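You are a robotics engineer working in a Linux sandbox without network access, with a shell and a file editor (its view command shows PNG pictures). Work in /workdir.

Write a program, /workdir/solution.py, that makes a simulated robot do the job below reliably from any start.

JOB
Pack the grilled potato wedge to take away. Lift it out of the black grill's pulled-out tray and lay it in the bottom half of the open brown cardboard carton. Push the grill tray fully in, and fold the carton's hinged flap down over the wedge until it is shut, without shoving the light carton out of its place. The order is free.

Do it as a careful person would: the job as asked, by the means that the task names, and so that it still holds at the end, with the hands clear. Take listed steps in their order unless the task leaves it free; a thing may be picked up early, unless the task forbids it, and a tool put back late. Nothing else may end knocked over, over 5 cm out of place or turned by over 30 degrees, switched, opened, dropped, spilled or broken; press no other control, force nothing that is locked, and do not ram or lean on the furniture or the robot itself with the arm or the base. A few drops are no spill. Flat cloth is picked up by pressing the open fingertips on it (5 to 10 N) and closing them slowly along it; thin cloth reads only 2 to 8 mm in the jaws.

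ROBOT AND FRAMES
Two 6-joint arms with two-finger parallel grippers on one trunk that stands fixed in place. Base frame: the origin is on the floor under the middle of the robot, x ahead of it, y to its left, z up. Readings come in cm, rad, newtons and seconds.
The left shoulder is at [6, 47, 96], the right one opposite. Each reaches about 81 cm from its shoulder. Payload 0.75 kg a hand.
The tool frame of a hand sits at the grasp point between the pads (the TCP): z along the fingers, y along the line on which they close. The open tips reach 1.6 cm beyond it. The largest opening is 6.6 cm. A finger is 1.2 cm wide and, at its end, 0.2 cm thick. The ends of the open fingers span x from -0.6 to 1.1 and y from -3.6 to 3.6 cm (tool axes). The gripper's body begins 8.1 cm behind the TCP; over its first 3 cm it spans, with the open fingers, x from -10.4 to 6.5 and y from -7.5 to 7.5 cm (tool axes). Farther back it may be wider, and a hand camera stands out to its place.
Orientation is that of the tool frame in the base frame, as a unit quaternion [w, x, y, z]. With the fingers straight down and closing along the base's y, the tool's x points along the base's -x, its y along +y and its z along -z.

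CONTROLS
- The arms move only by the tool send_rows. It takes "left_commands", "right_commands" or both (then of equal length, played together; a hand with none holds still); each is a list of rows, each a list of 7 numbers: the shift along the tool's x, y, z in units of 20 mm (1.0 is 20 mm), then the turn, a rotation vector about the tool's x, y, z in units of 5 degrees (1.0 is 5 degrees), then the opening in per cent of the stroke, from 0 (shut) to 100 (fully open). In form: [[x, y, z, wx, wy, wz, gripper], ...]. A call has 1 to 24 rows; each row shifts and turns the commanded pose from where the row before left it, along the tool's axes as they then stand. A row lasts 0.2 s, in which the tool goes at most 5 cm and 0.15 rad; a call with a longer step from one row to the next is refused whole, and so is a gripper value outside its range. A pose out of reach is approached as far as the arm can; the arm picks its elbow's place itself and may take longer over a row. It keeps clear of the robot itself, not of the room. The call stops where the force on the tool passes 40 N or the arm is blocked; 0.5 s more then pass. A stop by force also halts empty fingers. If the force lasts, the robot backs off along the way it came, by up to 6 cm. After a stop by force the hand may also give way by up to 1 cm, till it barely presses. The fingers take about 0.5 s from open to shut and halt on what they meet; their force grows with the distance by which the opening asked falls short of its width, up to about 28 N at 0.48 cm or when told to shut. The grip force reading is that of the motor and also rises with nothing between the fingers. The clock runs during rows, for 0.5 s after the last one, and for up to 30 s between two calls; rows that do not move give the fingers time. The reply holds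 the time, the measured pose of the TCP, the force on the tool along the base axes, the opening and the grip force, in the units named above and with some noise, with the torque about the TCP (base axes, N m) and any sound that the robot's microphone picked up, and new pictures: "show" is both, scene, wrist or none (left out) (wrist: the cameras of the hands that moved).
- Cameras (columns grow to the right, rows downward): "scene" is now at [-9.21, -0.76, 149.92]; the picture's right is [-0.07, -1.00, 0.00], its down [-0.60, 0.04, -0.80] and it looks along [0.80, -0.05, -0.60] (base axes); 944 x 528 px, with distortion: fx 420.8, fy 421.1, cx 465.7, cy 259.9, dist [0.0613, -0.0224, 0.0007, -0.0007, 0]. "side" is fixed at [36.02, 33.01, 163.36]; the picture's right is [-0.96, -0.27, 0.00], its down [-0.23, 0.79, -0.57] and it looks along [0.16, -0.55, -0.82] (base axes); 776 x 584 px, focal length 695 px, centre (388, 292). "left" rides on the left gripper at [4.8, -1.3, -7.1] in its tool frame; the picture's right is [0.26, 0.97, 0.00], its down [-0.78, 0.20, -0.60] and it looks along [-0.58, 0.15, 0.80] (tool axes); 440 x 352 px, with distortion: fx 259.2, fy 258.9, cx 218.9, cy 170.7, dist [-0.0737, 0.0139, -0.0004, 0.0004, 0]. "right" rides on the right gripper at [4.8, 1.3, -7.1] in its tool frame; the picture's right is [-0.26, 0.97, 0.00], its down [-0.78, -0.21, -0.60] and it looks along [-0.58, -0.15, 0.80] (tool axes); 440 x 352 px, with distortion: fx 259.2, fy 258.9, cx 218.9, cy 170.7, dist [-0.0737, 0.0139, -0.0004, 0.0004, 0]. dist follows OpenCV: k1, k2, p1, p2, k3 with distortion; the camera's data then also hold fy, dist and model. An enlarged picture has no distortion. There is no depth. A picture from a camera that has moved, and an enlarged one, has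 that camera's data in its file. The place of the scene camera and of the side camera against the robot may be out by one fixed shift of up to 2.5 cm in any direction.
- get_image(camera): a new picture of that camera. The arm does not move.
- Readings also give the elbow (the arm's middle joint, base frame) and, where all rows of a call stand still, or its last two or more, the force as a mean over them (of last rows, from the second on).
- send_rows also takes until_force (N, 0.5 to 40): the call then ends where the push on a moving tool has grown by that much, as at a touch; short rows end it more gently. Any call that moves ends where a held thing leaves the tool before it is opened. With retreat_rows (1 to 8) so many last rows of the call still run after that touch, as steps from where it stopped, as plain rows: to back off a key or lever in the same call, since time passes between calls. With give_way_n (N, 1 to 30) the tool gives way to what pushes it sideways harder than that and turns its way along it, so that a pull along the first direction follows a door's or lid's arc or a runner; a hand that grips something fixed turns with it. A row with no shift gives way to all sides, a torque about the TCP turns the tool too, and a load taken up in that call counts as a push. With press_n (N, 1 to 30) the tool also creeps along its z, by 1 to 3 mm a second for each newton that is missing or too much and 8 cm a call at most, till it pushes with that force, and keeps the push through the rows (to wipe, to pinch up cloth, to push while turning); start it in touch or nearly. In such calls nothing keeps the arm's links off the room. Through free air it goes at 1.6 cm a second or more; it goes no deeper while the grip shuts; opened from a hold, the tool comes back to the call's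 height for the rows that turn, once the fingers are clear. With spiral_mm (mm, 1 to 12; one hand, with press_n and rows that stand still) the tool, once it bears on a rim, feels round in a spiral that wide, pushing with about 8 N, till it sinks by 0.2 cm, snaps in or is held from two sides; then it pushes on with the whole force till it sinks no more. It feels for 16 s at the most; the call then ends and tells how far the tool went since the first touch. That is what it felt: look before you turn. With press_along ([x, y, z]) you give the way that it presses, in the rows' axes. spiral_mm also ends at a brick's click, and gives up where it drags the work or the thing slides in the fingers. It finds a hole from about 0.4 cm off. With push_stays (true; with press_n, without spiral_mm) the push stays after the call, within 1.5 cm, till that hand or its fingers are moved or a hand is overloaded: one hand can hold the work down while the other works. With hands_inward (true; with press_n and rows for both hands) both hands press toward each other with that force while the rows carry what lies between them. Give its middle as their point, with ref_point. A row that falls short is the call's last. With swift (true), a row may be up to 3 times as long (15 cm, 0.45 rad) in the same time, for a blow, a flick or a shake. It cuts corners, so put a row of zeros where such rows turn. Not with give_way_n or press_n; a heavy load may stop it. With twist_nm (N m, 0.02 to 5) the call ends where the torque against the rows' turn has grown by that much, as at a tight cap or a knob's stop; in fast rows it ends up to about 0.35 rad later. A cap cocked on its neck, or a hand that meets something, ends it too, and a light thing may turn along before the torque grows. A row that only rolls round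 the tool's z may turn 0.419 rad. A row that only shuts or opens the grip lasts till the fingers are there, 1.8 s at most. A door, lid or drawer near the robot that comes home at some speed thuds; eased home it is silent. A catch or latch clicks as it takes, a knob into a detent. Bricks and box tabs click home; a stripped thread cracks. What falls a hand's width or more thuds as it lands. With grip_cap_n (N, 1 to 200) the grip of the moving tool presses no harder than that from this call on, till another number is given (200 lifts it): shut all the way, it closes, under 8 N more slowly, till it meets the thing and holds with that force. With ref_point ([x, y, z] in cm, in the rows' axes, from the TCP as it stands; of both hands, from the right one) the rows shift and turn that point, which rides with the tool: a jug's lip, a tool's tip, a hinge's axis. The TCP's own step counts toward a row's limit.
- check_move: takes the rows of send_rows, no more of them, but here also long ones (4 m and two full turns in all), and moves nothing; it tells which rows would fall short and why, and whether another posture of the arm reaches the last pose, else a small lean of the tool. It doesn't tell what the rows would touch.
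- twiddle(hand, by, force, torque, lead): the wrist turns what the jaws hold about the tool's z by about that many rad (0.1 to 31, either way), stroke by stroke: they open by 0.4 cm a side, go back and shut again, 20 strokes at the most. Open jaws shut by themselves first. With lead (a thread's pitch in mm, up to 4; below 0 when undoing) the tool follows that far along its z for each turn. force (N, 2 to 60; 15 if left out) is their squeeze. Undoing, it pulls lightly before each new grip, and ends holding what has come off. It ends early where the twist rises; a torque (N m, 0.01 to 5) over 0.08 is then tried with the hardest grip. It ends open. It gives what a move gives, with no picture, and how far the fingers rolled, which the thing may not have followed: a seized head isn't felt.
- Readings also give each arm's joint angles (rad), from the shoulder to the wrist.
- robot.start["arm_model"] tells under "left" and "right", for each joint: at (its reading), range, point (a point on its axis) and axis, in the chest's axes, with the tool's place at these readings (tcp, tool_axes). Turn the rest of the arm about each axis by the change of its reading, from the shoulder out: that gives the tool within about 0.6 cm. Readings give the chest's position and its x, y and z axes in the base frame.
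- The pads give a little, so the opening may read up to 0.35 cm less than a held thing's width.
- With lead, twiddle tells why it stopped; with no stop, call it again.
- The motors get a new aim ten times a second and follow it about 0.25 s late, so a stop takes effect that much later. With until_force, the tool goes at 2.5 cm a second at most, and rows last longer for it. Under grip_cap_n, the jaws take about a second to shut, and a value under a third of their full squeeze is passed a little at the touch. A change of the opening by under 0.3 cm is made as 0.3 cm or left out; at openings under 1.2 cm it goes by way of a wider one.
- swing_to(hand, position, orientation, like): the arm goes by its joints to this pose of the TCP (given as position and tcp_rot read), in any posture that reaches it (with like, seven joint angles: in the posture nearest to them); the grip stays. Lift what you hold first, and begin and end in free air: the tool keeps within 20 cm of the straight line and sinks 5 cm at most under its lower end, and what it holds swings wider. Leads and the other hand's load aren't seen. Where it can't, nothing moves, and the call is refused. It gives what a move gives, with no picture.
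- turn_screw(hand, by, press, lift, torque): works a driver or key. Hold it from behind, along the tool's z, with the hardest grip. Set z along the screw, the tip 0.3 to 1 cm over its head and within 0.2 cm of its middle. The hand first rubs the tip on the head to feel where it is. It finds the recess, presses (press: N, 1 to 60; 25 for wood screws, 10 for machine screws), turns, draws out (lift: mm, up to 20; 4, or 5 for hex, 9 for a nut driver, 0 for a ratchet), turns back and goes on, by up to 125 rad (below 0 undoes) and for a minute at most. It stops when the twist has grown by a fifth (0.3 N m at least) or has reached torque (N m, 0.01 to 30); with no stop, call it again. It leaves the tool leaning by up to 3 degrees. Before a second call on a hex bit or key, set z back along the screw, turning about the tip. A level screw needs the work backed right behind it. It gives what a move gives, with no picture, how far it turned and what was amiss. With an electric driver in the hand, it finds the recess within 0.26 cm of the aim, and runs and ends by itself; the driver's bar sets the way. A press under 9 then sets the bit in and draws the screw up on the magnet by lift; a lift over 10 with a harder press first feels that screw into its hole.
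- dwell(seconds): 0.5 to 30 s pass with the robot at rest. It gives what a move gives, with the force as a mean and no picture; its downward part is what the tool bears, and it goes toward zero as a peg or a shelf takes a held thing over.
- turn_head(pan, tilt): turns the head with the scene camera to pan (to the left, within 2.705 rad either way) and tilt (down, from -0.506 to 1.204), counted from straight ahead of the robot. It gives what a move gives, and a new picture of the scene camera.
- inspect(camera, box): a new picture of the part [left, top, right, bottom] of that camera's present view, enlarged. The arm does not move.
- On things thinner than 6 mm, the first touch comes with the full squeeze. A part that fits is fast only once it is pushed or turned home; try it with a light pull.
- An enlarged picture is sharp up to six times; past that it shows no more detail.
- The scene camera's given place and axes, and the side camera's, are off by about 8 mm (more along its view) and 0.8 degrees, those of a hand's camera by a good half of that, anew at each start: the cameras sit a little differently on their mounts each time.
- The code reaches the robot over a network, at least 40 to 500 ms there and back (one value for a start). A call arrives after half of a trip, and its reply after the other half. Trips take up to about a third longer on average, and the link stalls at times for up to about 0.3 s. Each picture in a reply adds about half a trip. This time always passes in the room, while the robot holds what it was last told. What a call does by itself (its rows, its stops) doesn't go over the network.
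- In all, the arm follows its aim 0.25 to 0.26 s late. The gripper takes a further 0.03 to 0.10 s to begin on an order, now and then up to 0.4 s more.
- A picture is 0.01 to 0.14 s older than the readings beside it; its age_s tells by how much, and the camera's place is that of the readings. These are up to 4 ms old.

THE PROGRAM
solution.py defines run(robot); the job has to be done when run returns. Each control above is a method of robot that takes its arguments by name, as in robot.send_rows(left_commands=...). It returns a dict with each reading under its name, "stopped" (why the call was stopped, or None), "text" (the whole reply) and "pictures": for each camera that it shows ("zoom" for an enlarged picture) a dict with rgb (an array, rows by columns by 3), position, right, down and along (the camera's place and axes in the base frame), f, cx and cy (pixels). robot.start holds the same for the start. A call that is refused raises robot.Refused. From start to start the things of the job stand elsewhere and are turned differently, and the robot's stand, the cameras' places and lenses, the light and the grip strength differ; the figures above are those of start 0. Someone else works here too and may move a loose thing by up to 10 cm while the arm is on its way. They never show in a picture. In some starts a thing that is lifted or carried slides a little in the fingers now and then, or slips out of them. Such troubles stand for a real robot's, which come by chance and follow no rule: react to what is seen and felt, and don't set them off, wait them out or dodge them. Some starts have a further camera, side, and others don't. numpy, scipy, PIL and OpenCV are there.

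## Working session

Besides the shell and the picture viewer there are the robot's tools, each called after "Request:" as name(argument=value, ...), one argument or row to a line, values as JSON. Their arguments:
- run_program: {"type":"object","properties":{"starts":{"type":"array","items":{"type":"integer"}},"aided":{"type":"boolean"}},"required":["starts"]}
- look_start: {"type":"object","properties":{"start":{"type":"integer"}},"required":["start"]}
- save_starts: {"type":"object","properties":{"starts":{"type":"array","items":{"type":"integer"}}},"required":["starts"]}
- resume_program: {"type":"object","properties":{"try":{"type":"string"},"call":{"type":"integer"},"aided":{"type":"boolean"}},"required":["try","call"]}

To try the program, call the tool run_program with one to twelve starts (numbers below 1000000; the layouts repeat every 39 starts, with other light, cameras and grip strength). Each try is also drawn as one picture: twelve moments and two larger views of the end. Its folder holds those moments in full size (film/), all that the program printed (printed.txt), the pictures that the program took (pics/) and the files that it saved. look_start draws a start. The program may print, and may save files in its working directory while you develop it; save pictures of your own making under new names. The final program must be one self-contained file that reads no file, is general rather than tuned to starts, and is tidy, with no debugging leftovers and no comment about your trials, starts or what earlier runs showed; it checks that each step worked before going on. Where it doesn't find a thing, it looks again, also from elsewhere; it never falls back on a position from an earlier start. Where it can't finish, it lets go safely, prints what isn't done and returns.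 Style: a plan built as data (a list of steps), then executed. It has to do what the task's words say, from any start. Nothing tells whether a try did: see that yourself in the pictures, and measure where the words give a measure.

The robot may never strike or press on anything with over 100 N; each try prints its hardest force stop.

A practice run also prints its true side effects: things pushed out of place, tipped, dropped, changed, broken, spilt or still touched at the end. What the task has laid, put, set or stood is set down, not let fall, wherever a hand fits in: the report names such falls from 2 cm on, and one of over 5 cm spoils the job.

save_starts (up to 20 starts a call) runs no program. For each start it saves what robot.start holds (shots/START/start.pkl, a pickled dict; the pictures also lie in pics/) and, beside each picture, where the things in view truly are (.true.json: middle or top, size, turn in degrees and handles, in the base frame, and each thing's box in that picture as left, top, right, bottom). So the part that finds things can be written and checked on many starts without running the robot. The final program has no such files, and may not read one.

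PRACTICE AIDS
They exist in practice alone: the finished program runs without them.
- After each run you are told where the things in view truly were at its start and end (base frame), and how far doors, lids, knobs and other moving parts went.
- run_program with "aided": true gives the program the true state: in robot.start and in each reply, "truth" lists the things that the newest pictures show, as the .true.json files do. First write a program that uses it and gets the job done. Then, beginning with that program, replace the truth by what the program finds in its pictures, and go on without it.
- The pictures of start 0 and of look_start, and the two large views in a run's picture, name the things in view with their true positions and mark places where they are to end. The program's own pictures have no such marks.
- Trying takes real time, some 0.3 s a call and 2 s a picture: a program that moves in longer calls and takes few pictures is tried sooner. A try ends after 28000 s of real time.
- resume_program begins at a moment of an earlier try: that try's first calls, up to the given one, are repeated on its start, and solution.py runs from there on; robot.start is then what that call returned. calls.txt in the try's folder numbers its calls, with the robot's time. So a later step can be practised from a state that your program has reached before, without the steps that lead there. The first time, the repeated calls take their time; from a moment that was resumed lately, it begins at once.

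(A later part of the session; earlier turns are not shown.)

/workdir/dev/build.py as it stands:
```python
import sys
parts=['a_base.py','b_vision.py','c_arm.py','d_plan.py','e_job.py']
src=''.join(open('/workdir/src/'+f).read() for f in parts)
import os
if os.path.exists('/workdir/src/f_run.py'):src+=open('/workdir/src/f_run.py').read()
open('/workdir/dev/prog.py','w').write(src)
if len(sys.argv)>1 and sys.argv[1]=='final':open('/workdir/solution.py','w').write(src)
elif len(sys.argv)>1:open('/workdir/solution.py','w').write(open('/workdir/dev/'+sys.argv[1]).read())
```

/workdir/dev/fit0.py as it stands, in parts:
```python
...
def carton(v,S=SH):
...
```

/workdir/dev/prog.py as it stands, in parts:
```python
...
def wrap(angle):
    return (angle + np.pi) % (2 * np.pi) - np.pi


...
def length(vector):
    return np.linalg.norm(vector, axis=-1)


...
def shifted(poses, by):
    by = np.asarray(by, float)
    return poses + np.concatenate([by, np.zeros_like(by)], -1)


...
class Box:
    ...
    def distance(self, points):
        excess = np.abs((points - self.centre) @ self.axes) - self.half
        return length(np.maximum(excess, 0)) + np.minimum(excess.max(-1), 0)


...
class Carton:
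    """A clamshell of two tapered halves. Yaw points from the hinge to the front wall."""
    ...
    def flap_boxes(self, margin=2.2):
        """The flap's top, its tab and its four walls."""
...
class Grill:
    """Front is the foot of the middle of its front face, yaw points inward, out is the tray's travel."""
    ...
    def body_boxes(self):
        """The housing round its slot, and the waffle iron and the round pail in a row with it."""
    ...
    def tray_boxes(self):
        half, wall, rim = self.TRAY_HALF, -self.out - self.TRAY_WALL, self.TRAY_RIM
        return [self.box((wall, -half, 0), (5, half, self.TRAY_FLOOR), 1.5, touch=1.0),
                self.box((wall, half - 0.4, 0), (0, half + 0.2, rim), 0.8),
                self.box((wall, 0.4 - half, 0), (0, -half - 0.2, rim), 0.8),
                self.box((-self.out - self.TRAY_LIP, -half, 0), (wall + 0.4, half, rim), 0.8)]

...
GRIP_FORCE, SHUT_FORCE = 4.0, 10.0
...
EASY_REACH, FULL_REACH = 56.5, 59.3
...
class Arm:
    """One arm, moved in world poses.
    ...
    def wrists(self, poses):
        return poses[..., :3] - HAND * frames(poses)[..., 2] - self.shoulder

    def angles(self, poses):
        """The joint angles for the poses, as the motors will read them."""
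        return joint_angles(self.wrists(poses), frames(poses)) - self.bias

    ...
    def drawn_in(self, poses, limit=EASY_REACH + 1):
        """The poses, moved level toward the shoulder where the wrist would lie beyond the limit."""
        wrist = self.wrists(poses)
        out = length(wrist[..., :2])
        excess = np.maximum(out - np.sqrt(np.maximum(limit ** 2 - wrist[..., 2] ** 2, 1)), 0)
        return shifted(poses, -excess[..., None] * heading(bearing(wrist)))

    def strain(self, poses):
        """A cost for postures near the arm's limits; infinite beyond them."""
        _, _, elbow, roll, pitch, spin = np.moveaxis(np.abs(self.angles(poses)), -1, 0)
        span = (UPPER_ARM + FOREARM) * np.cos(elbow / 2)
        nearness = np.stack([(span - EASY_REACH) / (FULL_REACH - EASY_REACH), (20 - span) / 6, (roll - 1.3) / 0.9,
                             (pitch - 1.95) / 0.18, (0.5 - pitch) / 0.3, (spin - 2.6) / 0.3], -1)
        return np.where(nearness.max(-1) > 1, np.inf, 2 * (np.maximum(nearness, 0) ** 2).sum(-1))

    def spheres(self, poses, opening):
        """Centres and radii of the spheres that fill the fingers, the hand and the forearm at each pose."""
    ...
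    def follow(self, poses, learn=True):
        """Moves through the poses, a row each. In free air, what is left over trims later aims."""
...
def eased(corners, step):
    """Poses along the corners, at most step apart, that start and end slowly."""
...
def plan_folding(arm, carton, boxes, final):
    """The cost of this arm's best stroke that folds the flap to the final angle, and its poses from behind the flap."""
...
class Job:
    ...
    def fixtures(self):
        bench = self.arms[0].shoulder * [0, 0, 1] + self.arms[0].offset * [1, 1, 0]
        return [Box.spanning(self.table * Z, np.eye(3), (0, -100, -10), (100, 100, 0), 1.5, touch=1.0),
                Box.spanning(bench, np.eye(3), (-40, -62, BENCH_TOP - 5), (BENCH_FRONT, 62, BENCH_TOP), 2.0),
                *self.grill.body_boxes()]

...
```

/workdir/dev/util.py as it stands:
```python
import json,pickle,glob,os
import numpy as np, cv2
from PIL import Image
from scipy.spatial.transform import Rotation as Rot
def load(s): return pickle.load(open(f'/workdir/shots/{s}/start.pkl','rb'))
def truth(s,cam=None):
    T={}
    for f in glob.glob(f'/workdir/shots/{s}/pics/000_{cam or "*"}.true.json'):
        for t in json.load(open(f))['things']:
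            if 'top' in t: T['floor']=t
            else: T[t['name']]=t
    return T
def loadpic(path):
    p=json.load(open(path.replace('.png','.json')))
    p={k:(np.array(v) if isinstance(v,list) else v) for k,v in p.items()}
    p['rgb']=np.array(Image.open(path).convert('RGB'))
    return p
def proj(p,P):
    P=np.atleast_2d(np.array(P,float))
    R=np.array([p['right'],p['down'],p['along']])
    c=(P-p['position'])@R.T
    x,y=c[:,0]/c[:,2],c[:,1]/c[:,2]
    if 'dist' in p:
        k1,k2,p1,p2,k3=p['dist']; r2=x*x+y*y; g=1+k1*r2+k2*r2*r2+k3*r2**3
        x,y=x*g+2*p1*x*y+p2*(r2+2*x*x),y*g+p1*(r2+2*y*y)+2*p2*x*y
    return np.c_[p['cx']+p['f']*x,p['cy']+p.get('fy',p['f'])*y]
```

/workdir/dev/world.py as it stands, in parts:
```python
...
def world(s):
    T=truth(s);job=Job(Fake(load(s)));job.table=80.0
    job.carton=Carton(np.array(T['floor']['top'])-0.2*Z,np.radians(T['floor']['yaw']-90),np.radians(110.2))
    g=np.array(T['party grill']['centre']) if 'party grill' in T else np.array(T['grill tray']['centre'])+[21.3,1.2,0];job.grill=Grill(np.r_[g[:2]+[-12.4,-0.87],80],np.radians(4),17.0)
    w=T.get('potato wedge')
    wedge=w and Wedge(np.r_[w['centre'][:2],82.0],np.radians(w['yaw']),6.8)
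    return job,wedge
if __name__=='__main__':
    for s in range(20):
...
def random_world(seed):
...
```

```bash
cd /workdir/dev && cat > t_f0.py <<'E'
from world import *
job,_=world(0)
job.table=77.3;job.carton=Carton(np.array([48.94,2.8,77.28]),3.46,1.94);job.grill=Grill(np.array([58.52,-35.74,77.3]),0.065,0.0)
arm=job.arms[1];arm.bias=np.radians([-0.5,1.14,-0.59,1.26,1.54,0.52]);arm.offset=np.array([0.24,-0.5,-2.06])
boxes=job.fixtures()+job.grill.tray_boxes()
for final in(0,1.1):
    c,st=plan_folding(arm,job.carton,boxes,final);print(final,c,st[0],'span',length(arm.wrists(st[0])),'strain',arm.strain(st).max(),arm.angles(st[0]))
    for lift in(0,2,4,6,8,10,12):
        for lim in(FULL_REACH-1,max(EASY_REACH+1,length(arm.wrists(st[0])))):
            p=arm.drawn_in(shifted(st[:1],lift*Z),lim)
            ce,r=arm.spheres(p,0)
            print('  ',lift,p[0,:3],'flap gap',[round((b.distance(ce)-r).min(),1) for b in job.carton.flap_boxes()],'fix',round(min((b.distance(ce)-r).min() for b in job.grill.body_boxes()),1),end='')
        print()
E
python3 t_f0.py; cd ..; ls -d runs/*_start0; for d in runs/*_start0; do [ -f $d/log.txt ] && grep -H 'plan_folding left' $d/log.txt | tail -1 | cut -c1-200; done
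```

```text
0 17.42329812519163 [63.93 11.97 88.38 -2.82  0.54 -0.35] span 56.287008360631866 strain 0.20972389881864922 [-0.52  0.99  0.77 -0.06  0.71  2.3 ]
   0 [63.93 11.97 88.38] flap gap [np.float64(-0.6), np.float64(1.5), np.float64(-1.0), np.float64(8.2), np.float64(9.3), np.float64(-0.6)] fix 0.8   0 [63.93 11.97 88.38] flap gap [np.float64(-0.6), np.float64(1.5), np.float64(-1.0), np.float64(8.2), np.float64(9.3), np.float64(-0.6)] fix 0.8
   2 [63.93 11.97 90.38] flap gap [np.float64(0.2), np.float64(2.0), np.float64(-0.1), np.float64(8.7), np.float64(10.9), np.float64(-0.2)] fix 0.8   2 [63.93 11.97 90.38] flap gap [np.float64(0.2), np.float64(2.0), np.float64(-0.1), np.float64(8.7), np.float64(10.9), np.float64(-0.2)] fix 0.8
   4 [63.93 11.97 92.38] flap gap [np.float64(1.7), np.float64(2.5), np.float64(1.5), np.float64(8.8), np.float64(12.5), np.float64(1.1)] fix 1.0   4 [63.93 11.97 92.38] flap gap [np.float64(1.7), np.float64(2.5), np.float64(1.5), np.float64(8.8), np.float64(12.5), np.float64(1.1)] fix 1.0
   6 [63.93 11.97 94.38] flap gap [np.float64(3.3), np.float64(3.6), np.float64(3.2), np.float64(9.2), np.float64(14.3), np.float64(2.8)] fix 1.0   6 [63.75 12.08 94.38] flap gap [np.float64(3.2), np.float64(3.6), np.float64(3.1), np.float64(9.3), np.float64(14.2), np.float64(2.7)] fix 1.2
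   8 [63.93 11.97 96.38] flap gap [np.float64(4.9), np.float64(4.8), np.float64(4.8), np.float64(9.8), np.float64(16.0), np.float64(4.5)] fix 1.0   8 [63.2  12.4  96.38] flap gap [np.float64(4.6), np.float64(4.6), np.float64(4.5), np.float64(10.2), np.float64(15.8), np.float64(4.2)] fix 1.7
   10 [63.32 12.33 98.38] flap gap [np.float64(6.4), np.float64(5.8), np.float64(6.2), np.float64(11.0), np.float64(17.6), np.float64(6.0)] fix 1.6   10 [62.58 12.76 98.38] flap gap [np.float64(6.2), np.float64(5.7), np.float64(5.8), np.float64(11.4), np.float64(17.4), np.float64(5.7)] fix 2.3
   12 [ 62.63  12.73 100.38] flap gap [np.float64(8.1), np.float64(7.0), np.float64(7.5), np.float64(12.5), np.float64(19.3), np.float64(7.6)] fix 2.3   12 [ 61.89  13.17 100.38] flap gap [np.float64(8.0), np.float64(7.0), np.float64(7.2), np.float64(12.9), np.float64(19.1), np.float64(7.4)] fix 3.0
1.1 12.410444789939355 [64.6  13.06 87.71  0.32  0.58 -1.12] span 52.28875301279176 strain 1.253675675766311 [-0.31  1.03  1.07 -1.73  0.71  0.62]
   0 [64.6  13.06 87.71] flap gap [np.float64(1.8), np.float64(6.8), np.float64(1.5), np.float64(9.8), np.float64(8.1), np.float64(1.7)] fix 0.5   0 [64.6  13.06 87.71] flap gap [np.float64(1.8), np.float64(6.8), np.float64(1.5), np.float64(9.8), np.float64(8.1), np.float64(1.7)] fix 0.5
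   2 [64.6  13.06 89.71] flap gap [np.float64(1.5), np.float64(6.1), np.float64(1.2), np.float64(9.5), np.float64(9.6), np.float64(1.3)] fix 0.5   2 [64.6  13.06 89.71] flap gap [np.float64(1.5), np.float64(6.1), np.float64(1.2), np.float64(9.5), np.float64(9.6), np.float64(1.3)] fix 0.5
   4 [64.6  13.06 91.71] flap gap [np.float64(2.0), np.float64(5.5), np.float64(1.8), np.float64(9.3), np.float64(11.0), np.float64(1.8)] fix 0.5   4 [64.6  13.06 91.71] flap gap [np.float64(2.0), np.float64(5.5), np.float64(1.8), np.float64(9.3), np.float64(11.0), np.float64(1.8)] fix 0.5
   6 [64.6  13.06 93.71] flap gap [np.float64(2.6), np.float64(5.3), np.float64(2.4), np.float64(9.5), np.float64(12.3), np.float64(2.2)] fix 0.5   6 [64.6  13.06 93.71] flap gap [np.float64(2.6), np.float64(5.3), np.float64(2.4), np.float64(9.5), np.float64(12.3), np.float64(2.2)] fix 0.5
   8 [64.6  13.06 95.71] flap gap [np.float64(4.1), np.float64(5.6), np.float64(3.9), np.float64(10.0), np.float64(13.7), np.float64(3.5)] fix 0.9   8 [64.6  13.06 95.71] flap gap [np.float64(4.1), np.float64(5.6), np.float64(3.9), np.float64(10.0), np.float64(13.7), np.float64(3.5)] fix 0.9
   10 [64.6  13.06 97.71] flap gap [np.float64(5.8), np.float64(6.2), np.float64(5.4), np.float64(10.8), np.float64(15.3), np.float64(5.2)] fix 0.9   10 [64.6  13.06 97.71] flap gap [np.float64(5.8), np.float64(6.2), np.float64(5.4), np.float64(10.8), np.float64(15.3), np.float64(5.2)] fix 0.9
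   12 [64.6  13.06 99.71] flap gap [np.float64(7.6), np.float64(7.2), np.float64(7.0), np.float64(11.9), np.float64(16.9), np.float64(7.0)] fix 0.9   12 [64.6  13.06 99.71] flap gap [np.float64(7.6), np.float64(7.2), np.float64(7.0), np.float64(11.9), np.float64(16.9), np.float64(7.0)] fix 0.9
runs/002_start0
runs/006_start0
runs/007_start0
runs/020_start0
runs/047_start0
runs/020_start0/log.txt:> plan_folding left 0.0 0.79 [55.07  5.25 95.21 -1.26  0.72 -0.29] [44.21  1.74 85.96 -1.26  0.72 -0.29]
runs/047_start0/log.txt:> plan_folding left 1.1 31.4 [61.5  11.69 79.01 -2.18  0.24 -0.99] [48.5   5.65 93.16 -2.18  0.24 -0.99]
```

```bash
cd /workdir/dev && ls; cat > t_f1.py <<'E'
from world import *
import time,sys,glob,re
from multiprocessing import Pool
def worlds(s):
    if s<20:return world(s)[0]
    if s>=1000:
        job=world(0)[0];r=np.random.default_rng(s);c=job.carton
        job.carton=replace(c,base=c.base+np.r_[r.normal(0,1.2,2),0],yaw=c.yaw+r.normal(0,.25));return job
    return random_world(s)[0]
def judge(arm,carton,boxes,st,final):
    down=arm.drawn_in(shifted(st[0],np.arange(0,12)[:,None]*Z),max(EASY_REACH+1,length(arm.wrists(st[0]))))
    ce,r=arm.spheres(down,0)
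    flap=min((b.distance(ce)-r).min() for b in carton.flap_boxes())
    ce,r=arm.spheres(np.r_[down,st],0)
    fix=min((b.distance(ce)-r).min() for b in boxes[1:]);table=(boxes[0].distance(ce)-r).min()
    return flap,fix,table
def one(s):
    job=worlds(s);job.grill=replace(job.grill,out=0.0);boxes=job.fixtures()+job.grill.tray_boxes();t=time.time()
    cost,_,final,arm,st=min((c+2*final+(arm.sign>0),arm.sign,final,arm,st) for arm in job.arms for final in(0.0,1.1) for c,st in[plan_folding(arm,job.carton,boxes,final)])
    return (s,*job.carton.base[:2],job.grill.front[0],np.degrees(wrap(job.carton.yaw)),arm.side[0],final,cost,*judge(arm,job.carton,boxes,st,final),length(st[0,4:]),time.time()-t)
if __name__=='__main__':
    S=list(range(20))+list(range(20,100))+list(range(1000,1008))
    with Pool(2) as P:res=P.map(one,S)
    for r in sorted(res,key=lambda r:-r[7])[:30]:print('%4d c(%.0f,%.0f) g%.0f yaw%5.0f %s fin%.1f cost%5.1f flap%5.1f fix%5.1f table%5.1f lean%.1f t%.0f'%r)
    print('flap<0.7:',sum(r[8]<.7 for r in res if r[0]<1000),'of 100; t',np.mean([r[-1] for r in res]))
E
time python3 t_f1.py
```

```text
__pycache__
after.py
build.py
cfg.json
ed.py
final_v30.py
final_v31.py
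final_v33.py
fit0.py
hand_err.pkl
kin.py
lib0.py
loss.py
loss2.py
m1.png
m2.png
m3.png
m4.png
mont.py
picof.py
prog.py
prog_old.py
prog_prev.py
spy.py
summ.py
t_carry.py
t_cem.py
t_f0.py
t_f2.py
t_feat.py
t_finger.py
t_floor.py
t_fold.py
t_green.py
t_grill0.py
t_hand.py
t_joint.py
t_joint2.py
t_junk.py
t_lag.py
t_near.py
t_plan.py
t_refl.py
t_search.py
t_shape.py
t_sight.py
t_slide.py
t_sweep.py
t_tan.py
t_tint.py
t_vis.py
util.py
w.py
world.py
x1.py
x2.py
x3.py
x4.py
x5.py
1001 c(50,4) g59 yaw -178 l fin1.1 cost 43.7 flap -1.6 fix -0.3 table 10.0 lean0.8 t4
1003 c(48,4) g59 yaw  178 r fin1.1 cost 31.0 flap -1.2 fix  0.1 table  9.0 lean1.0 t3
1005 c(48,4) g59 yaw -170 l fin1.1 cost 16.4 flap -0.6 fix  1.0 table  9.9 lean0.8 t3
   0 c(49,4) g59 yaw -162 l fin1.1 cost 14.2 flap  1.2 fix  0.6 table  5.4 lean1.3 t4
1007 c(48,2) g59 yaw -160 l fin1.1 cost  9.1 flap  0.7 fix  1.8 table  5.4 lean1.3 t3
1004 c(49,4) g59 yaw -158 l fin1.1 cost  8.9 flap  1.2 fix  1.8 table  5.4 lean1.3 t3
  61 c(34,4) g49 yaw -173 l fin0.0 cost  8.1 flap -0.6 fix  2.2 table  7.0 lean0.5 t3
1006 c(51,2) g59 yaw -149 l fin1.1 cost  7.5 flap  1.7 fix  1.6 table  5.7 lean1.3 t3
  15 c(44,5) g59 yaw -171 l fin0.0 cost  7.0 flap  1.1 fix  1.3 table  3.6 lean1.3 t4
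  59 c(40,-7) g54 yaw -178 r fin0.0 cost  6.9 flap  1.3 fix  0.7 table  7.0 lean0.8 t3
  73 c(41,-5) g54 yaw  175 r fin0.0 cost  6.8 flap  1.3 fix  0.7 table  7.0 lean0.7 t4
  12 c(30,4) g44 yaw  173 r fin0.0 cost  3.3 flap  1.8 fix  0.9 table  7.0 lean0.8 t4
1002 c(49,2) g59 yaw -143 l fin0.0 cost  2.9 flap  1.8 fix  2.1 table  7.0 lean0.8 t3
  68 c(35,3) g49 yaw  161 r fin0.0 cost  2.7 flap  2.3 fix  1.0 table  7.0 lean0.8 t3
1000 c(49,3) g59 yaw -138 l fin0.0 cost  2.6 flap  2.1 fix  2.3 table  7.0 lean0.5 t3
  39 c(48,-7) g59 yaw  -70 r fin0.0 cost  2.4 flap  1.7 fix  8.5 table  5.7 lean1.0 t4
  72 c(43,-5) g59 yaw -139 l fin0.0 cost  2.2 flap  2.1 fix  1.5 table  7.0 lean0.9 t3
  32 c(49,-3) g59 yaw  -64 l fin0.0 cost  1.9 flap  2.1 fix  7.3 table  7.0 lean0.8 t4
  14 c(37,-2) g49 yaw  152 r fin0.0 cost  1.8 flap  2.2 fix  1.1 table  7.0 lean0.6 t4
  13 c(32,-11) g44 yaw -131 l fin0.0 cost  1.7 flap  2.2 fix  1.6 table  7.0 lean0.6 t3
  17 c(48,-4) g54 yaw  -94 l fin0.0 cost  1.7 flap  2.1 fix  5.0 table  7.0 lean0.6 t3
  99 c(49,-0) g59 yaw  -77 l fin0.0 cost  1.5 flap  2.1 fix  6.8 table  7.0 lean0.7 t3
  29 c(48,-1) g59 yaw  -85 l fin0.0 cost  1.5 flap  2.1 fix  7.0 table  7.0 lean0.7 t3
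  58 c(34,-1) g49 yaw  153 r fin0.0 cost  1.5 flap  2.2 fix  1.1 table  7.0 lean0.6 t3
  50 c(44,-3) g54 yaw  -84 l fin0.0 cost  1.4 flap  2.1 fix  4.5 table  7.0 lean0.6 t3
  97 c(33,6) g44 yaw -115 l fin0.0 cost  1.3 flap  2.2 fix  2.1 table  7.0 lean0.5 t3
  82 c(42,6) g54 yaw  -99 l fin0.0 cost  1.3 flap  2.2 fix  8.1 table  7.0 lean0.5 t3
  10 c(28,-9) g44 yaw  -74 l fin0.0 cost  1.3 flap  2.2 fix  8.9 table  7.0 lean0.5 t4
   8 c(36,-3) g49 yaw  -96 l fin0.0 cost  1.3 flap  2.1 fix  9.2 table  7.0 lean0.5 t4
  44 c(35,5) g49 yaw -121 l fin0.0 cost  1.3 flap  2.2 fix  2.3 table  7.0 lean0.5 t3
flap<0.7: 1 of 100; t 3.296500554791203
real	3m6.100s
user	5m55.571s
sys	0m1.278s
```

```bash
cd /workdir && cat > dev/x6.py <<'E'
import sys;sys.path.insert(0,'/workdir/dev')
import numpy as np,prog
from prog import *
def run(robot):
    arm=Arm(robot,'right');arm.opening,arm.grip_cap=0,GRIP_FORCE
    home=arm.pose;far=shifted(home,np.array([-2.,13,0]));out=[]
    for step in(0.6,1.2,1.8,2.6,2.6,3.6):
        for a,b in((home,far),(far,home)):
            try:arm.follow(eased([a,b],step),learn=False)
            except Setback as e:print(*out,'LOST at',step,str(e)[27:46]);return
            out.append(f'{step}:{arm.width}')
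    print(*out,'kept')
E
python3 dev/build.py x6.py; for d in 047_start14 043_start3 047_start10 047_start12 047_start13 043_start4; do echo $d $(grep -B1 'stopped in row' runs/$d/log.txt | grep -B1 -E '#[0-9]+ .* n(1[1-9]|2.) ' | grep -oE '^  #[0-9]+' | head -2); done
```

```text
047_start14
043_start3 #46 #47
047_start10
047_start12 #47 #48
047_start13
043_start4 #75 #76
```

Request:
resume_program(
  try="047_start15",
  call=48,
  aided=true,
)

```text
start 15: the program ran to its end; ended at 65 s after 1 calls; force stops 0; side effects: none; picture: runs/048_start15/film.png
truly, at the start (base frame, cm): potato wedge middle [54.8, -31.2, 82.7], turned -165.0 degrees; burger box top [43.5, 4.6, 80.2], turned -81.0 degrees; grill tray middle [50.2, -35.2, 82.2], slid to 17.0 (shut 0.0, open 19.0); burger box lid middle [54.6, 6.4, 89.0], turned to 110.2 degrees (shut 0.0, open 165.0); burger box middle [43.5, 4.6, 81.8], turned -81.0 degrees; white cheese piece middle [48.0, 20.0, 81.5], turned -90.0 degrees; party grill middle [71.5, -34.0, 84.6], turned -86.0 degrees
truly, at the end (base frame, cm): potato wedge middle [54.3, -30.5, 82.7], turned -165.0 degrees; burger box top [43.5, 4.6, 80.2], turned -81.0 degrees; grill tray middle [50.3, -35.2, 82.2], slid to 16.97 (shut 0.0, open 19.0); burger box lid middle [54.6, 6.4, 89.0], turned to 110.2 degrees (shut 0.0, open 165.0); party grill middle [71.5, -34.0, 84.6], turned -86.0 degrees; grill cord middle [65.2, -38.6, 58.5]; waffle iron lid middle [73.2, -3.5, 86.5], turned to -0.0 degrees (shut 0.0, open 84.0); waffle iron middle [72.8, -3.5, 83.0], turned -90.0 degrees; grill plug middle [41.6, -15.5, 59.3], turned -124.0 degrees; burger box middle [43.5, 4.6, 81.8], turned -81.0 degrees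; mince toast middle [53.0, 77.0, 97.8], turned -20.0 degrees; glass plate middle [53.0, 77.0, 96.7], turned -90.0 degrees; waffle iron cord middle [71.3, -5.6, 56.5]; waffle iron plug middle [43.8, -1.5, 55.1], turned 115.0 degrees; white cheese piece middle [48.0, 20.0, 81.5], turned -90.0 degrees
truly, parts that move: grill tray slides from 0 (shut) to 190 (open) mm: 170 at the start, 169.7 to 170 on the way, 169.7 at the end; burger box lid turns from 0 (shut) to 165 (open) degrees: 110.2 at the start, 110.2 to 110.2 on the way, 110.2 at the end; waffle iron lid turns from 0 (shut) to 84 (open) degrees: -0 at the start, -0 to -0 on the way, -0 at the end; olive tongs arm turns from 0 (shut) to 7 (open) degrees: -0 at the start, -0 to -0 on the way, -0 at the end
LOST at 0.6 stopped in row 4 (r
```

Request:
resume_program(
  try="043_start3",
  call=46,
  aided=true,
)

```text
start 3: the program ran to its end; ended at 76 s after 1 calls; force stops 0; side effects: potato wedge was let fall 2 cm into its place; picture: runs/049_start3/film.png
truly, at the start (base frame, cm): potato wedge middle [35.9, -35.5, 82.7], turned 27.0 degrees; burger box top [31.7, 5.8, 80.2], turned 14.0 degrees; grill tray middle [35.2, -35.2, 82.2], slid to 17.0 (shut 0.0, open 19.0); burger box lid middle [29.1, 16.8, 89.0], turned to 110.2 degrees (shut 0.0, open 165.0); burger box middle [31.7, 5.8, 81.8], turned 14.0 degrees; party grill middle [56.5, -34.0, 84.6], turned -86.0 degrees; pail lid middle [60.8, 13.4, 95.9], turned -90.0 degrees; waffle iron lid middle [58.2, -3.5, 86.5], turned to -0.0 degrees (shut 0.0, open 84.0); olive tongs arm middle [59.7, 18.5, 88.8], turned to -0.0 degrees (shut 0.0, open 7.0); waffle iron middle [57.8, -3.5, 83.0], turned -90.0 degrees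; olive tongs middle [61.6, 20.4, 90.7], turned -85.0 degrees; olives pail middle [61.0, 16.8, 87.5], turned -28.0 degrees
truly, at the end (base frame, cm): potato wedge middle [36.3, -33.2, 82.7], turned 21.0 degrees; burger box top [31.7, 5.8, 80.2], turned 14.0 degrees; grill tray middle [35.4, -35.2, 82.2], slid to 16.84 (shut 0.0, open 19.0); burger box lid middle [29.1, 16.8, 89.0], turned to 110.2 degrees (shut 0.0, open 165.0); party grill middle [56.5, -34.0, 84.6], turned -86.0 degrees; waffle iron lid middle [58.2, -3.5, 86.5], turned to -0.0 degrees (shut 0.0, open 84.0); waffle iron middle [57.8, -3.5, 83.0], turned -90.0 degrees; burger box middle [31.7, 5.8, 81.8], turned 14.0 degrees; mince toast middle [38.0, 77.0, 97.8], turned -20.0 degrees; glass plate middle [38.0, 77.0, 96.7], turned -90.0 degrees; baking tray middle [48.5, 77.5, 96.2], turned 0.0 degrees; olive tongs middle [61.6, 20.4, 90.7], turned -85.0 degrees; waffle iron plug middle [28.8, -1.5, 55.1], turned 115.0 degrees; tongs middle [57.2, 77.9, 97.5], turned -20.0 degrees; olive tongs arm middle [59.7, 18.5, 88.8], turned to -0.0 degrees (shut 0.0, open 7.0); pail lid middle [60.8, 13.4, 95.9], turned -90.0 degrees
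truly, parts that move: grill tray slides from 0 (shut) to 190 (open) mm: 170 at the start, 168.4 to 170 on the way, 168.4 at the end; burger box lid turns from 0 (shut) to 165 (open) degrees: 110.2 at the start, 110.2 to 110.2 on the way, 110.2 at the end; waffle iron lid turns from 0 (shut) to 84 (open) degrees: -0 at the start, -0 to -0 on the way, -0 at the end; olive tongs arm turns from 0 (shut) to 7 (open) degrees: -0 at the start, -0 to -0 on the way, -0 at the end
LOST at 0.6 stopped in row 9 (r
```

```bash
cd /workdir; ls; wc -l src/*.py; cat dev/build.py; ls dev
```

```text
dev
pics
runs
shots
solution.py
src
src_v20
src_v24
src_v28
src_v30
src_v31
src_v32
src_v33
src_v34
start0
  246 src/a_base.py
  381 src/b_vision.py
  296 src/c_arm.py
  293 src/d_plan.py
  216 src/e_job.py
  345 src/f_run.py
 1777 total
import sys
parts=['a_base.py','b_vision.py','c_arm.py','d_plan.py','e_job.py']
src=''.join(open('/workdir/src/'+f).read() for f in parts)
import os
if os.path.exists('/workdir/src/f_run.py'):src+=open('/workdir/src/f_run.py').read()
open('/workdir/dev/prog.py','w').write(src)
if len(sys.argv)>1 and sys.argv[1]=='final':open('/workdir/solution.py','w').write(src)
elif len(sys.argv)>1:open('/workdir/solution.py','w').write(open('/workdir/dev/'+sys.argv[1]).read())
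__pycache__
after.py
build.py
cfg.json
ed.py
final_v30.py
final_v31.py
final_v33.py
fit0.py
hand_err.pkl
kin.py
lib0.py
loss.py
loss2.py
m1.png
m2.png
m3.png
m4.png
mont.py
picof.py
prog.py
prog_old.py
prog_prev.py
spy.py
summ.py
t_carry.py
t_cem.py
t_f0.py
t_f1.py
t_f2.py
t_feat.py
t_finger.py
t_floor.py
t_fold.py
t_green.py
t_grill0.py
t_hand.py
t_joint.py
t_joint2.py
t_junk.py
t_lag.py
t_near.py
t_plan.py
t_refl.py
t_search.py
t_shape.py
t_sight.py
t_slide.py
t_sweep.py
t_tan.py
t_tint.py
t_vis.py
util.py
w.py
world.py
x1.py
x2.py
x3.py
x4.py
x5.py
x6.py
```

```bash
cd /workdir; cat src/d_plan.py
```

```text
# --------------------------------------------------------------------------------- choosing poses

PITCHES = np.arange(-4, 6) * 0.15
PINCH_ROLLS = (0.21, 0.26, 0.23, 0.19, 0.29)
CARRY_HEIGHT = 4.7


@dataclass(frozen=True)
class Move:
    """A chosen hand pose with the way up from it; crowding is as Arm.crowding gives it."""
    pose: np.ndarray
    back: np.ndarray
    crowding: float
    cost: float

    def backed(self, arm, distance):
        limit = max(EASY_REACH + 1, length(arm.wrists(self.pose)))
        return arm.drawn_in(shifted(self.pose, self.back * distance), limit)


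@dataclass(frozen=True)
class Hold:
    """The hand's lean against the level wedge, and how far from the wedge's middle it grips."""
    pitch: float
    roll: float
    shift: float = 0.0

    @property
    def load(self):
        """Points along the wedge, in the tool frame."""
        along = np.array([-np.cos(self.pitch), 0, np.sin(self.pitch)])
        up = np.array([-np.sin(self.pitch), 0, -np.cos(self.pitch)])
        return lower_corner(self.pitch) + 0.7 * up + (np.linspace(-2.8, 2.8, 5) - self.shift)[:, None] * along


def lower_corner(pitch):
    """The part of the fingers' ends that is lowest at this pitch, in the tool frame."""
    return TIP + 0.6 * np.clip(np.asarray(pitch) / 0.15, -1, 1)[..., None] * X


def resting(poses, height, opening, load=()):
    """The poses, raised or lowered till the lowest part of the fingers or their load is at this height."""
    up = frames(poses)[..., 2, :]
    lowest = up @ TIP - 0.6 * np.abs(up[..., 0]) - (opening / 2 + 0.2) * np.abs(up[..., 1])
    if len(load):
        lowest = np.minimum(lowest, (up @ load.T).min(-1) - Wedge.HALF_HEIGHT)
    return shifted(poses, (height - lowest - poses[..., 2])[..., None] * Z)


def cheapest(arm, poses, backs, costs, opening, boxes, load=(), keep=200):
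    """The best move and its index, once strain and crowding at each pose and above it are added to the costs."""
    costs, crowd = costs + arm.strain(poses), np.full(len(poses), np.inf)
    total = crowd.copy()
    live = np.flatnonzero(np.isfinite(costs))
    if len(live):
        crowd[live] = arm.crowding(poses[live], opening, boxes, load)
        live = live[np.argsort(costs[live] + 12 * crowd[live] ** 2)[:keep]]
        limit = np.maximum(EASY_REACH + 1, length(arm.wrists(poses[live])))
        for distance in (3, 6, 9, 13):
            raised = arm.drawn_in(shifted(poses[live], backs[live] * distance), limit)
            crowd[live] = np.maximum(crowd[live], arm.crowding(raised, opening, boxes, load))
            costs[live] += np.minimum(arm.strain(raised), 10) / 4
        total[live] = costs[live] + 12 * crowd[live] ** 2
    best = total.argmin()
    return Move(poses[best], backs[best], crowd[best], total[best]), best


def plan_laying(arm, carton, boxes, hold, changes, yaw_now=None):
    """The best pose for setting the wedge down on the carton's floor; changes are those of pitch to try."""
    yaw, change, rocking, spot = choices(np.radians(np.arange(0, 360, 15)), changes, (-0.2, 0, 0.2), range(9))
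    aside = np.where(spot > 0, 1.3, 0)[:, None] * heading(carton.yaw + spot * np.pi / 4)
    poses = poses_at(carton.base + aside, yaw, hold.pitch + change, hold.roll + rocking, hold.load.mean(0))
    poses = arm.unwound(resting(poses, carton.base[2] + Carton.THICKNESS, 2 * Wedge.HALF_WIDTH, hold.load))
    costs = 6 * np.abs(change) + 4 * np.abs(rocking) + 0.4 * (spot > 0)
    costs += 0 if yaw_now is None else 0.4 * np.abs(poses[:, 3] - yaw_now)
    return cheapest(arm, poses, np.tile(Z, (len(poses), 1)), costs, RELEASE_OPENING, boxes, hold.load, keep=80)[0]


def best_pinch(arm, wedge, carton, boxes, costs, side, skew, pitch, roll, shift, aside):
    """The cheapest of many ways to stand the open fingers round the wedge, and its hold.

    The grip turns the wedge into line with the fingers, which must not swing it against the carton.
    """
    yaw = wedge.yaw + np.pi * (side < 0)
    spot = wedge.foot + shift[:, None] * heading(yaw) + aside[:, None] * heading(yaw + np.pi / 2)
    poses = poses_at(spot, yaw + skew, pitch, -side * roll, lower_corner(pitch))
    poses = arm.unwound(resting(poses, wedge.foot[2], PINCH_OPENING))
    gripped = spot + (np.linspace(-0.5, 0.5, 5)[:, None] * Wedge.LENGTH - shift)[..., None] * heading(yaw + skew)
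    costs = costs + 4 * np.maximum(2.2 - carton.gap(gripped).min(0), 0) ** 2 + 0.2 * np.abs(arm.angles(poses)[:, 5])
    backs = heading(yaw + skew) * -np.sin(pitch)[:, None] + np.cos(pitch)[:, None] * Z
    if carton.gap(wedge.foot) < 4:
        backs = -frames(poses)[..., 2]
    move, best = cheapest(arm, poses, backs, costs, PINCH_OPENING, boxes)
    return move, Hold(pitch[best], -side[best] * roll[best], shift[best])


def plan_grasp(arm, wedge, carton, boxes, lost, later):
    """A pinch that will carry the wedge, once so many have lost it; later is the further cost by side and pitch.

    One side of the wedge slopes, so the hand rolls to bring the finger on the skin side lower. Without pitch
    the whole end of the other finger bears on the slope, which counts for more with every loss.
    """
    roll = PINCH_ROLLS[lost % len(PINCH_ROLLS)]
    ways = choices((1, -1), (-0.4, -0.2, 0, 0.2, 0.4), PITCHES, [roll], (-1.3, -0.7, 0, 0.7, 1.3), [0])
    side, skew, pitch, _, shift, _ = ways
    costs = (6 * np.abs(skew) + 2.5 * pitch ** 2 + min(1 + lost, 4) * (pitch != 0) + 1.5 * shift ** 2
             + [later.get(key, 0) for key in zip(side, pitch)])
    return best_pinch(arm, wedge, carton, boxes, costs, *ways)


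def plan_catch(arm, wedge, carton, boxes):
    """A pinch that is good enough to slide the wedge along on what it lies on."""
    ways = choices((1, -1), np.arange(-2, 3) * 0.4, np.arange(-3, 5) * 0.22, (-0.35, -0.15, 0, 0.18, 0.35),
                   np.arange(-3, 4) * 0.75, (-0.45, 0, 0.45))
    _, skew, pitch, roll, shift, aside = ways
    costs = 3 * skew ** 2 + pitch ** 2 + 3 * np.abs(roll - 0.18) + 0.4 * shift ** 2 + 2 * np.abs(aside)
    return best_pinch(arm, wedge, carton, boxes, costs, *ways)


def plan_slide(arm, wedge, hold, grill, boxes):
    """The level shift of the hand that takes a caught wedge to where the fingers have most room."""
    distance, angle = choices((3, 5, 7, 9), np.arange(16) * np.pi / 8)
    shifts = distance[:, None] * heading(angle)
    on_the_way = np.max([arm.crowding(shifted(arm.pose, share * shifts), arm.width, boxes, hold.load)
                         for share in (1.5 / distance[:, None], 0.5, 0.75, 1)], axis=0)
    count, there = np.ones(len(shifts)), []
    for side in (1, -1):
        yaw = wedge.yaw + np.pi * (side < 0)
        poses = arm.unwound(poses_at(wedge.foot + shifts, yaw * count, 0 * count, -side * PINCH_ROLLS[0] * count, TIP))
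        there.append(3 * arm.crowding(arm.drawn_in(poses), PINCH_OPENING + 2, boxes, wider=2)
                     + 0.3 * np.minimum(arm.strain(poses), 4))
    costs = (12 * on_the_way ** 2 + np.min(there, axis=0) + 0.1 * distance
             + np.minimum(arm.strain(shifted(arm.pose, shifts)), 20)
             + np.maximum(-Grill.TABLE_EDGE - grill.local(wedge.foot + shifts)[:, 0], 0))
    return shifts[costs.argmin()]


def plan_sweep(arm, wedge, carton, grill, boxes):
    """The start and the shifts of a stroke of the shut fingers along the carton's wall, which may veer outward."""
    outward = carton.yaw + np.round((bearing(wedge.foot - carton.base) - carton.yaw) / (np.pi / 2)) * np.pi / 2
    out, along = heading(outward), heading(outward + np.pi / 2)
    way, gap, spin, lean, lead, veer = choices((1, -1), (1.2, 1.8, 2.4, 3.1, 4.2), np.arange(8) * np.pi / 4,
                                               np.arange(1, 7) * 0.15, np.arange(-2, 3) * 0.35, (0, 0.5, 1.1))
    onward, inside = way[:, None] * along, (wedge.foot - carton.base) @ out - Carton.FLOOR - gap
    poses = np.c_[wedge.foot - inside[:, None] * out - 5.5 * onward, outward + spin,
                  (lead[:, None] * onward - lean[:, None] * out)[:, :2]]
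    poses = arm.unwound(resting(shifted(poses, -frames(poses) @ TIP), wedge.foot[2], 0))
    veered = np.cos(veer)[:, None] * onward + np.sin(veer)[:, None] * out
    shifts = np.array([first * onward + then * veered for first, then in ((0, 0), (3, 0), (6, 0), (6, 2.5), (6, 5))])
    left_at, half = wedge.foot + 5 * onward + 3 * veered, wedge.seen / 2 * heading(wedge.yaw)
    inside_near_end = inside - np.sign(onward @ half) * (half @ out)
    costs = (arm.strain(shifted(poses, shifts)).max(0) + gap + lean + np.abs(lead) - 2 * veer
             + 6 * np.maximum(1.2 - inside_near_end, 0) ** 2
             + 3 * np.maximum(1 - Grill.TABLE_EDGE - grill.local(left_at)[:, 0], 0)
             + np.maximum(5 - np.min([box.distance(left_at) for box in grill.body_boxes()], axis=0), 0))
    live, on_the_way = np.isfinite(costs), np.zeros(len(costs))
    for shift in shifts[1:] if live.any() else ():
        on_the_way[live] = np.maximum(on_the_way[live], arm.crowding(shifted(poses, shift)[live], 0, boxes))
    move, best = cheapest(arm, poses, -frames(poses)[..., 2], costs + 20 * on_the_way ** 4, 0, boxes)
    return replace(move, crowding=max(move.crowding, on_the_way[best])), shifts[:, best]


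def eased(corners, step):
    """Poses along the corners, at most step apart, that start and end slowly."""
    gaps = np.diff(corners, axis=0)
    progress = np.r_[0, np.cumsum(np.maximum(length(gaps[:, :3]) / step, length(gaps[:, 3:]) / 0.12))]
    marks = np.pad(np.linspace(0, progress[-1], int(progress[-1]) + 2), 2, "edge")
    marks = (marks[:-2] + marks[1:-1] + marks[2:])[1:] / 3
    return np.transpose([np.interp(marks, progress, column) for column in np.transpose(corners)])


def refine(cost, middle, spread, rounds=12, count=48):
    """Lowers a cost of many candidates at once by drawing them round the best so far; returns cost and candidate."""
    random, best = np.random.default_rng(0), middle
    for _ in range(rounds):
        draws = np.r_[[best], middle + spread * random.standard_normal((count, *middle.shape))]
        costs = cost(draws)
        elite = draws[np.argsort(costs)[:count // 6]]
        best, spread = elite[0], (spread + np.sqrt(((elite - middle) ** 2).mean(0))) / 2
        middle = elite.mean(0)
    return costs.min(), best


def plan_carry(arm, end, load, carton, grill, boxes):
    """A smooth path to over the end pose that keeps low, above all near the carton, so that a slip does no harm.

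    Three bends shape it, whose z is the height of the wedge's underside over the worktop.
    """
    boxes = boxes + carton.bottom_boxes(margin=1.1) + carton.flap_boxes()
    ends = np.array([arm.pose, end])
    limit = max(EASY_REACH + 1, length(arm.wrists(ends)).max())
    ends[:, 2] = CARRY_HEIGHT
    spline = BSpline(np.r_[0, 0, np.linspace(0, 1, 4), 1, 1], np.eye(5), 2)(np.linspace(0, 1, 24))

    def paths(bends):
        poses = spline[:, 1:-1] @ bends + spline[:, [0, -1]] @ ends
        heights = np.maximum(poses[..., 2], CARRY_HEIGHT)
        return arm.drawn_in(resting(poses, carton.base[2] + heights, 2 * Wedge.HALF_WIDTH, load), limit), heights

    def costs(bends):
        path, heights = paths(bends)
        gaps, places, rise = np.diff(path, axis=1), path[:, 1:, :3], heights[:, 1:] - CARRY_HEIGHT
        steps, inward = length(gaps[..., :3]), grill.local(places)[..., 0]
        off_worktop = np.clip(1.5 - Grill.TABLE_EDGE - inward, 0, 2) + np.clip(inward + 1, 0, 1)
        near_carton = np.clip(1.5 - carton.gap(places) / 5, 0, 1)
        risk = 0.05 + 0.008 * rise + 0.08 * np.minimum(rise, 4) * near_carton + 0.4 * off_worktop
        crowd = arm.crowding(path[:, 1:].reshape(-1, 6), arm.width, boxes, load).reshape(risk.shape)
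        return (risk * np.maximum(steps, 20 * length(gaps[..., 3:])) + 12 * crowd ** 2 + np.maximum(steps - 3, 0) ** 2
                + 0.2 * np.minimum(arm.strain(path[:, 1:]), 10)).sum(1)

    radius, angle = choices((12, 17), np.arange(12) * np.pi / 6)
    detours = np.r_[carton.base + radius[:, None] * heading(angle), [ends.mean(0)[:3]]] - ends.mean(0)[:3]
    bends = shifted(np.linspace(*ends, 5)[1:-1], detours[:, None] * [[0.5], [1], [0.4]])
    found = []
    for height in (CARRY_HEIGHT, 11, 20):
        bends[..., 2] = height
        found.append(refine(costs, bends[costs(bends).argmin()], np.array([2.5, 2.5, 2, 0.5, 0.2, 0.2])))
        if found[-1][0] < 3:
            break
    return paths(min(found, key=lambda route: route[0])[1])[0]


def plan_push(arm, grill, boxes):
    """Poses of the shut fingers just before the tray's front and just short of where it is in."""
    options = []
    for left, first, last in choices((0, -6, 6), (-0.15, 0, 0.15, 0.3), (0.3, 0.45, 0.6)).T:
        tips = np.array([grill.at(-Grill.TRAY_LIP - back, left, 1.3) for back in (max(grill.out, 0) + 3.4, 3)])
        start, end = arm.unwound(poses_at(tips, np.full(2, grill.yaw), np.array([first, last]), np.zeros(2), TIP))
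        path = np.r_[between(shifted(start, 8 * Z), start, 2), between(start, shifted(end, 2.5 * grill.axes[:, 0]), 2)]
        cost = 12 * arm.crowding(path, 0, boxes).max() ** 2 + arm.strain(path).max()
        options.append((cost + 0.05 * abs(left) + last - first, len(options), start, end))
    cost, _, start, end = min(options)
    if cost > 15:
        raise Setback("there is no room for the hand before the tray")
    return start, end


def on_flap(arm, carton, turns, aside, gap=0.0):
    """Poses that lay the shut fingers against the flap's top; turns are the last three numbers of each pose."""
    axes, top = carton.flap_axes, carton.flap_boxes()[0]
    outward = np.interp(carton.flap, (1.0, 1.9), (10.6, 10.0))
    poses = np.c_[carton.hinge + (aside[:, None] * Y + [outward, 0, Carton.FLAP_DEPTH]) @ axes.T, turns]
    tools = np.swapaxes(frames(poses), 1, 2)
    poses[:, :3] -= TIP @ tools
    fingers = np.r_[FINGER, FINGER * [1, -1, 1, 1]]
    for _ in range(4):
        depth = (fingers[:, 3] - top.distance(poses[:, None, :3] + fingers[:, :3] @ tools)).max(1)
        poses = shifted(poses, np.maximum(depth, 0)[:, None] * axes[:, 2])
    return arm.unwound(shifted(poses, gap * axes[:, 2]))


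def plan_folding(arm, carton, boxes, final):
    """The cost of this arm's best stroke that folds the flap to the final angle, and its poses from behind the flap."""
    spin, toward, along, aside = choices(np.arange(12) * np.pi / 6, np.arange(-3, 4) * 0.2, np.arange(-5, 6) * 0.25,
                                         (-3.3, 0, 3.3))
    lean = toward[:, None] * heading(carton.yaw) + along[:, None] * heading(carton.yaw + np.pi / 2)
    turns = np.c_[carton.yaw + spin, lean[:, :2]]
    glancing = np.maximum(carton.flap - 1.4 - toward - 0.4 * np.abs(along), 0)
    costs = 20 * glancing ** 2 + toward ** 2 + 1.5 * along ** 2 + 0.2 * np.abs(aside)
    stages = ([(carton.flap, 2.5, 0)] + [(flap, 0, 0) for flap in np.linspace(final, carton.flap, 6)]
              + [(carton.flap, 2.5, 4), (carton.flap, 2.5, 8)])
    crowd, strain = np.zeros((2, len(costs)))
    for count, (flap, gap, lift) in enumerate(stages):
        live = np.argsort(costs + strain + 12 * crowd ** 2)[:400 if count else None]
        costs[np.setdiff1d(np.arange(len(costs)), live)] = np.inf
        stage = replace(carton, flap=flap)
        poses = on_flap(arm, stage, turns[live], aside[live], gap)
        poses = arm.drawn_in(shifted(poses, lift * Z), FULL_REACH - 1) if lift else poses
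        strain[live] = np.maximum(strain[live], arm.strain(poses) + 0.1 * np.abs(arm.angles(poses)[:, 5]))
        flap_boxes = [replace(box, margin=1.5, touch=0 if lift else 2) for box in stage.flap_boxes()]
        crowd[live] = np.maximum(crowd[live], arm.crowding(poses, 0, boxes + stage.bottom_boxes() + flap_boxes))
    costs += strain + 12 * crowd ** 2
    best = [costs.argmin()]
    flaps = np.linspace(carton.flap, final, int(abs(carton.flap - final) / 0.06) + 2)
    arc = [(carton.flap, gap) for gap in (2.5, 1.8, 1.2, 0.6)] + [(flap, 0) for flap in flaps]
    return costs.min(), np.concatenate([on_flap(arm, replace(carton, flap=flap), turns[best], aside[best], gap)
                                        for flap, gap in arc])


def plan_view(arm, target, distance, boxes, screens=()):
    """A pose from which the hand's camera sees the target clear of the fingers and of the screens."""
    swing, pitch = choices(np.linspace(-1, 1, 9), np.linspace(-0.6, 0.6, 9))
    camera, sight = np.array([4.8, -1.3 * arm.sign, -7.1]), distance * np.array([-0.36, 0.12 * arm.sign, 0.925])
    poses = arm.unwound(poses_at(target, bearing(target - arm.shoulder) + swing, pitch, 0 * pitch, camera + sight))
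    costs = (np.abs(swing) + 2 * np.abs(pitch) + 3 * arm.strain(poses)
             + 30 * arm.crowding(poses, STROKE, boxes, wider=2.5) ** 2)
    rays = target - np.linspace(0.05, 0.8, 25)[:, None, None] * (frames(poses) @ sight)
    costs += 3 * (2 - np.min([np.full(len(poses), 2), *(box.distance(rays).min(0) for box in screens)], axis=0))
    if np.isinf(costs.min()):
        raise Setback(f"the {arm.side} hand cannot get a view of the place")
    return poses[costs.argmin()]
```

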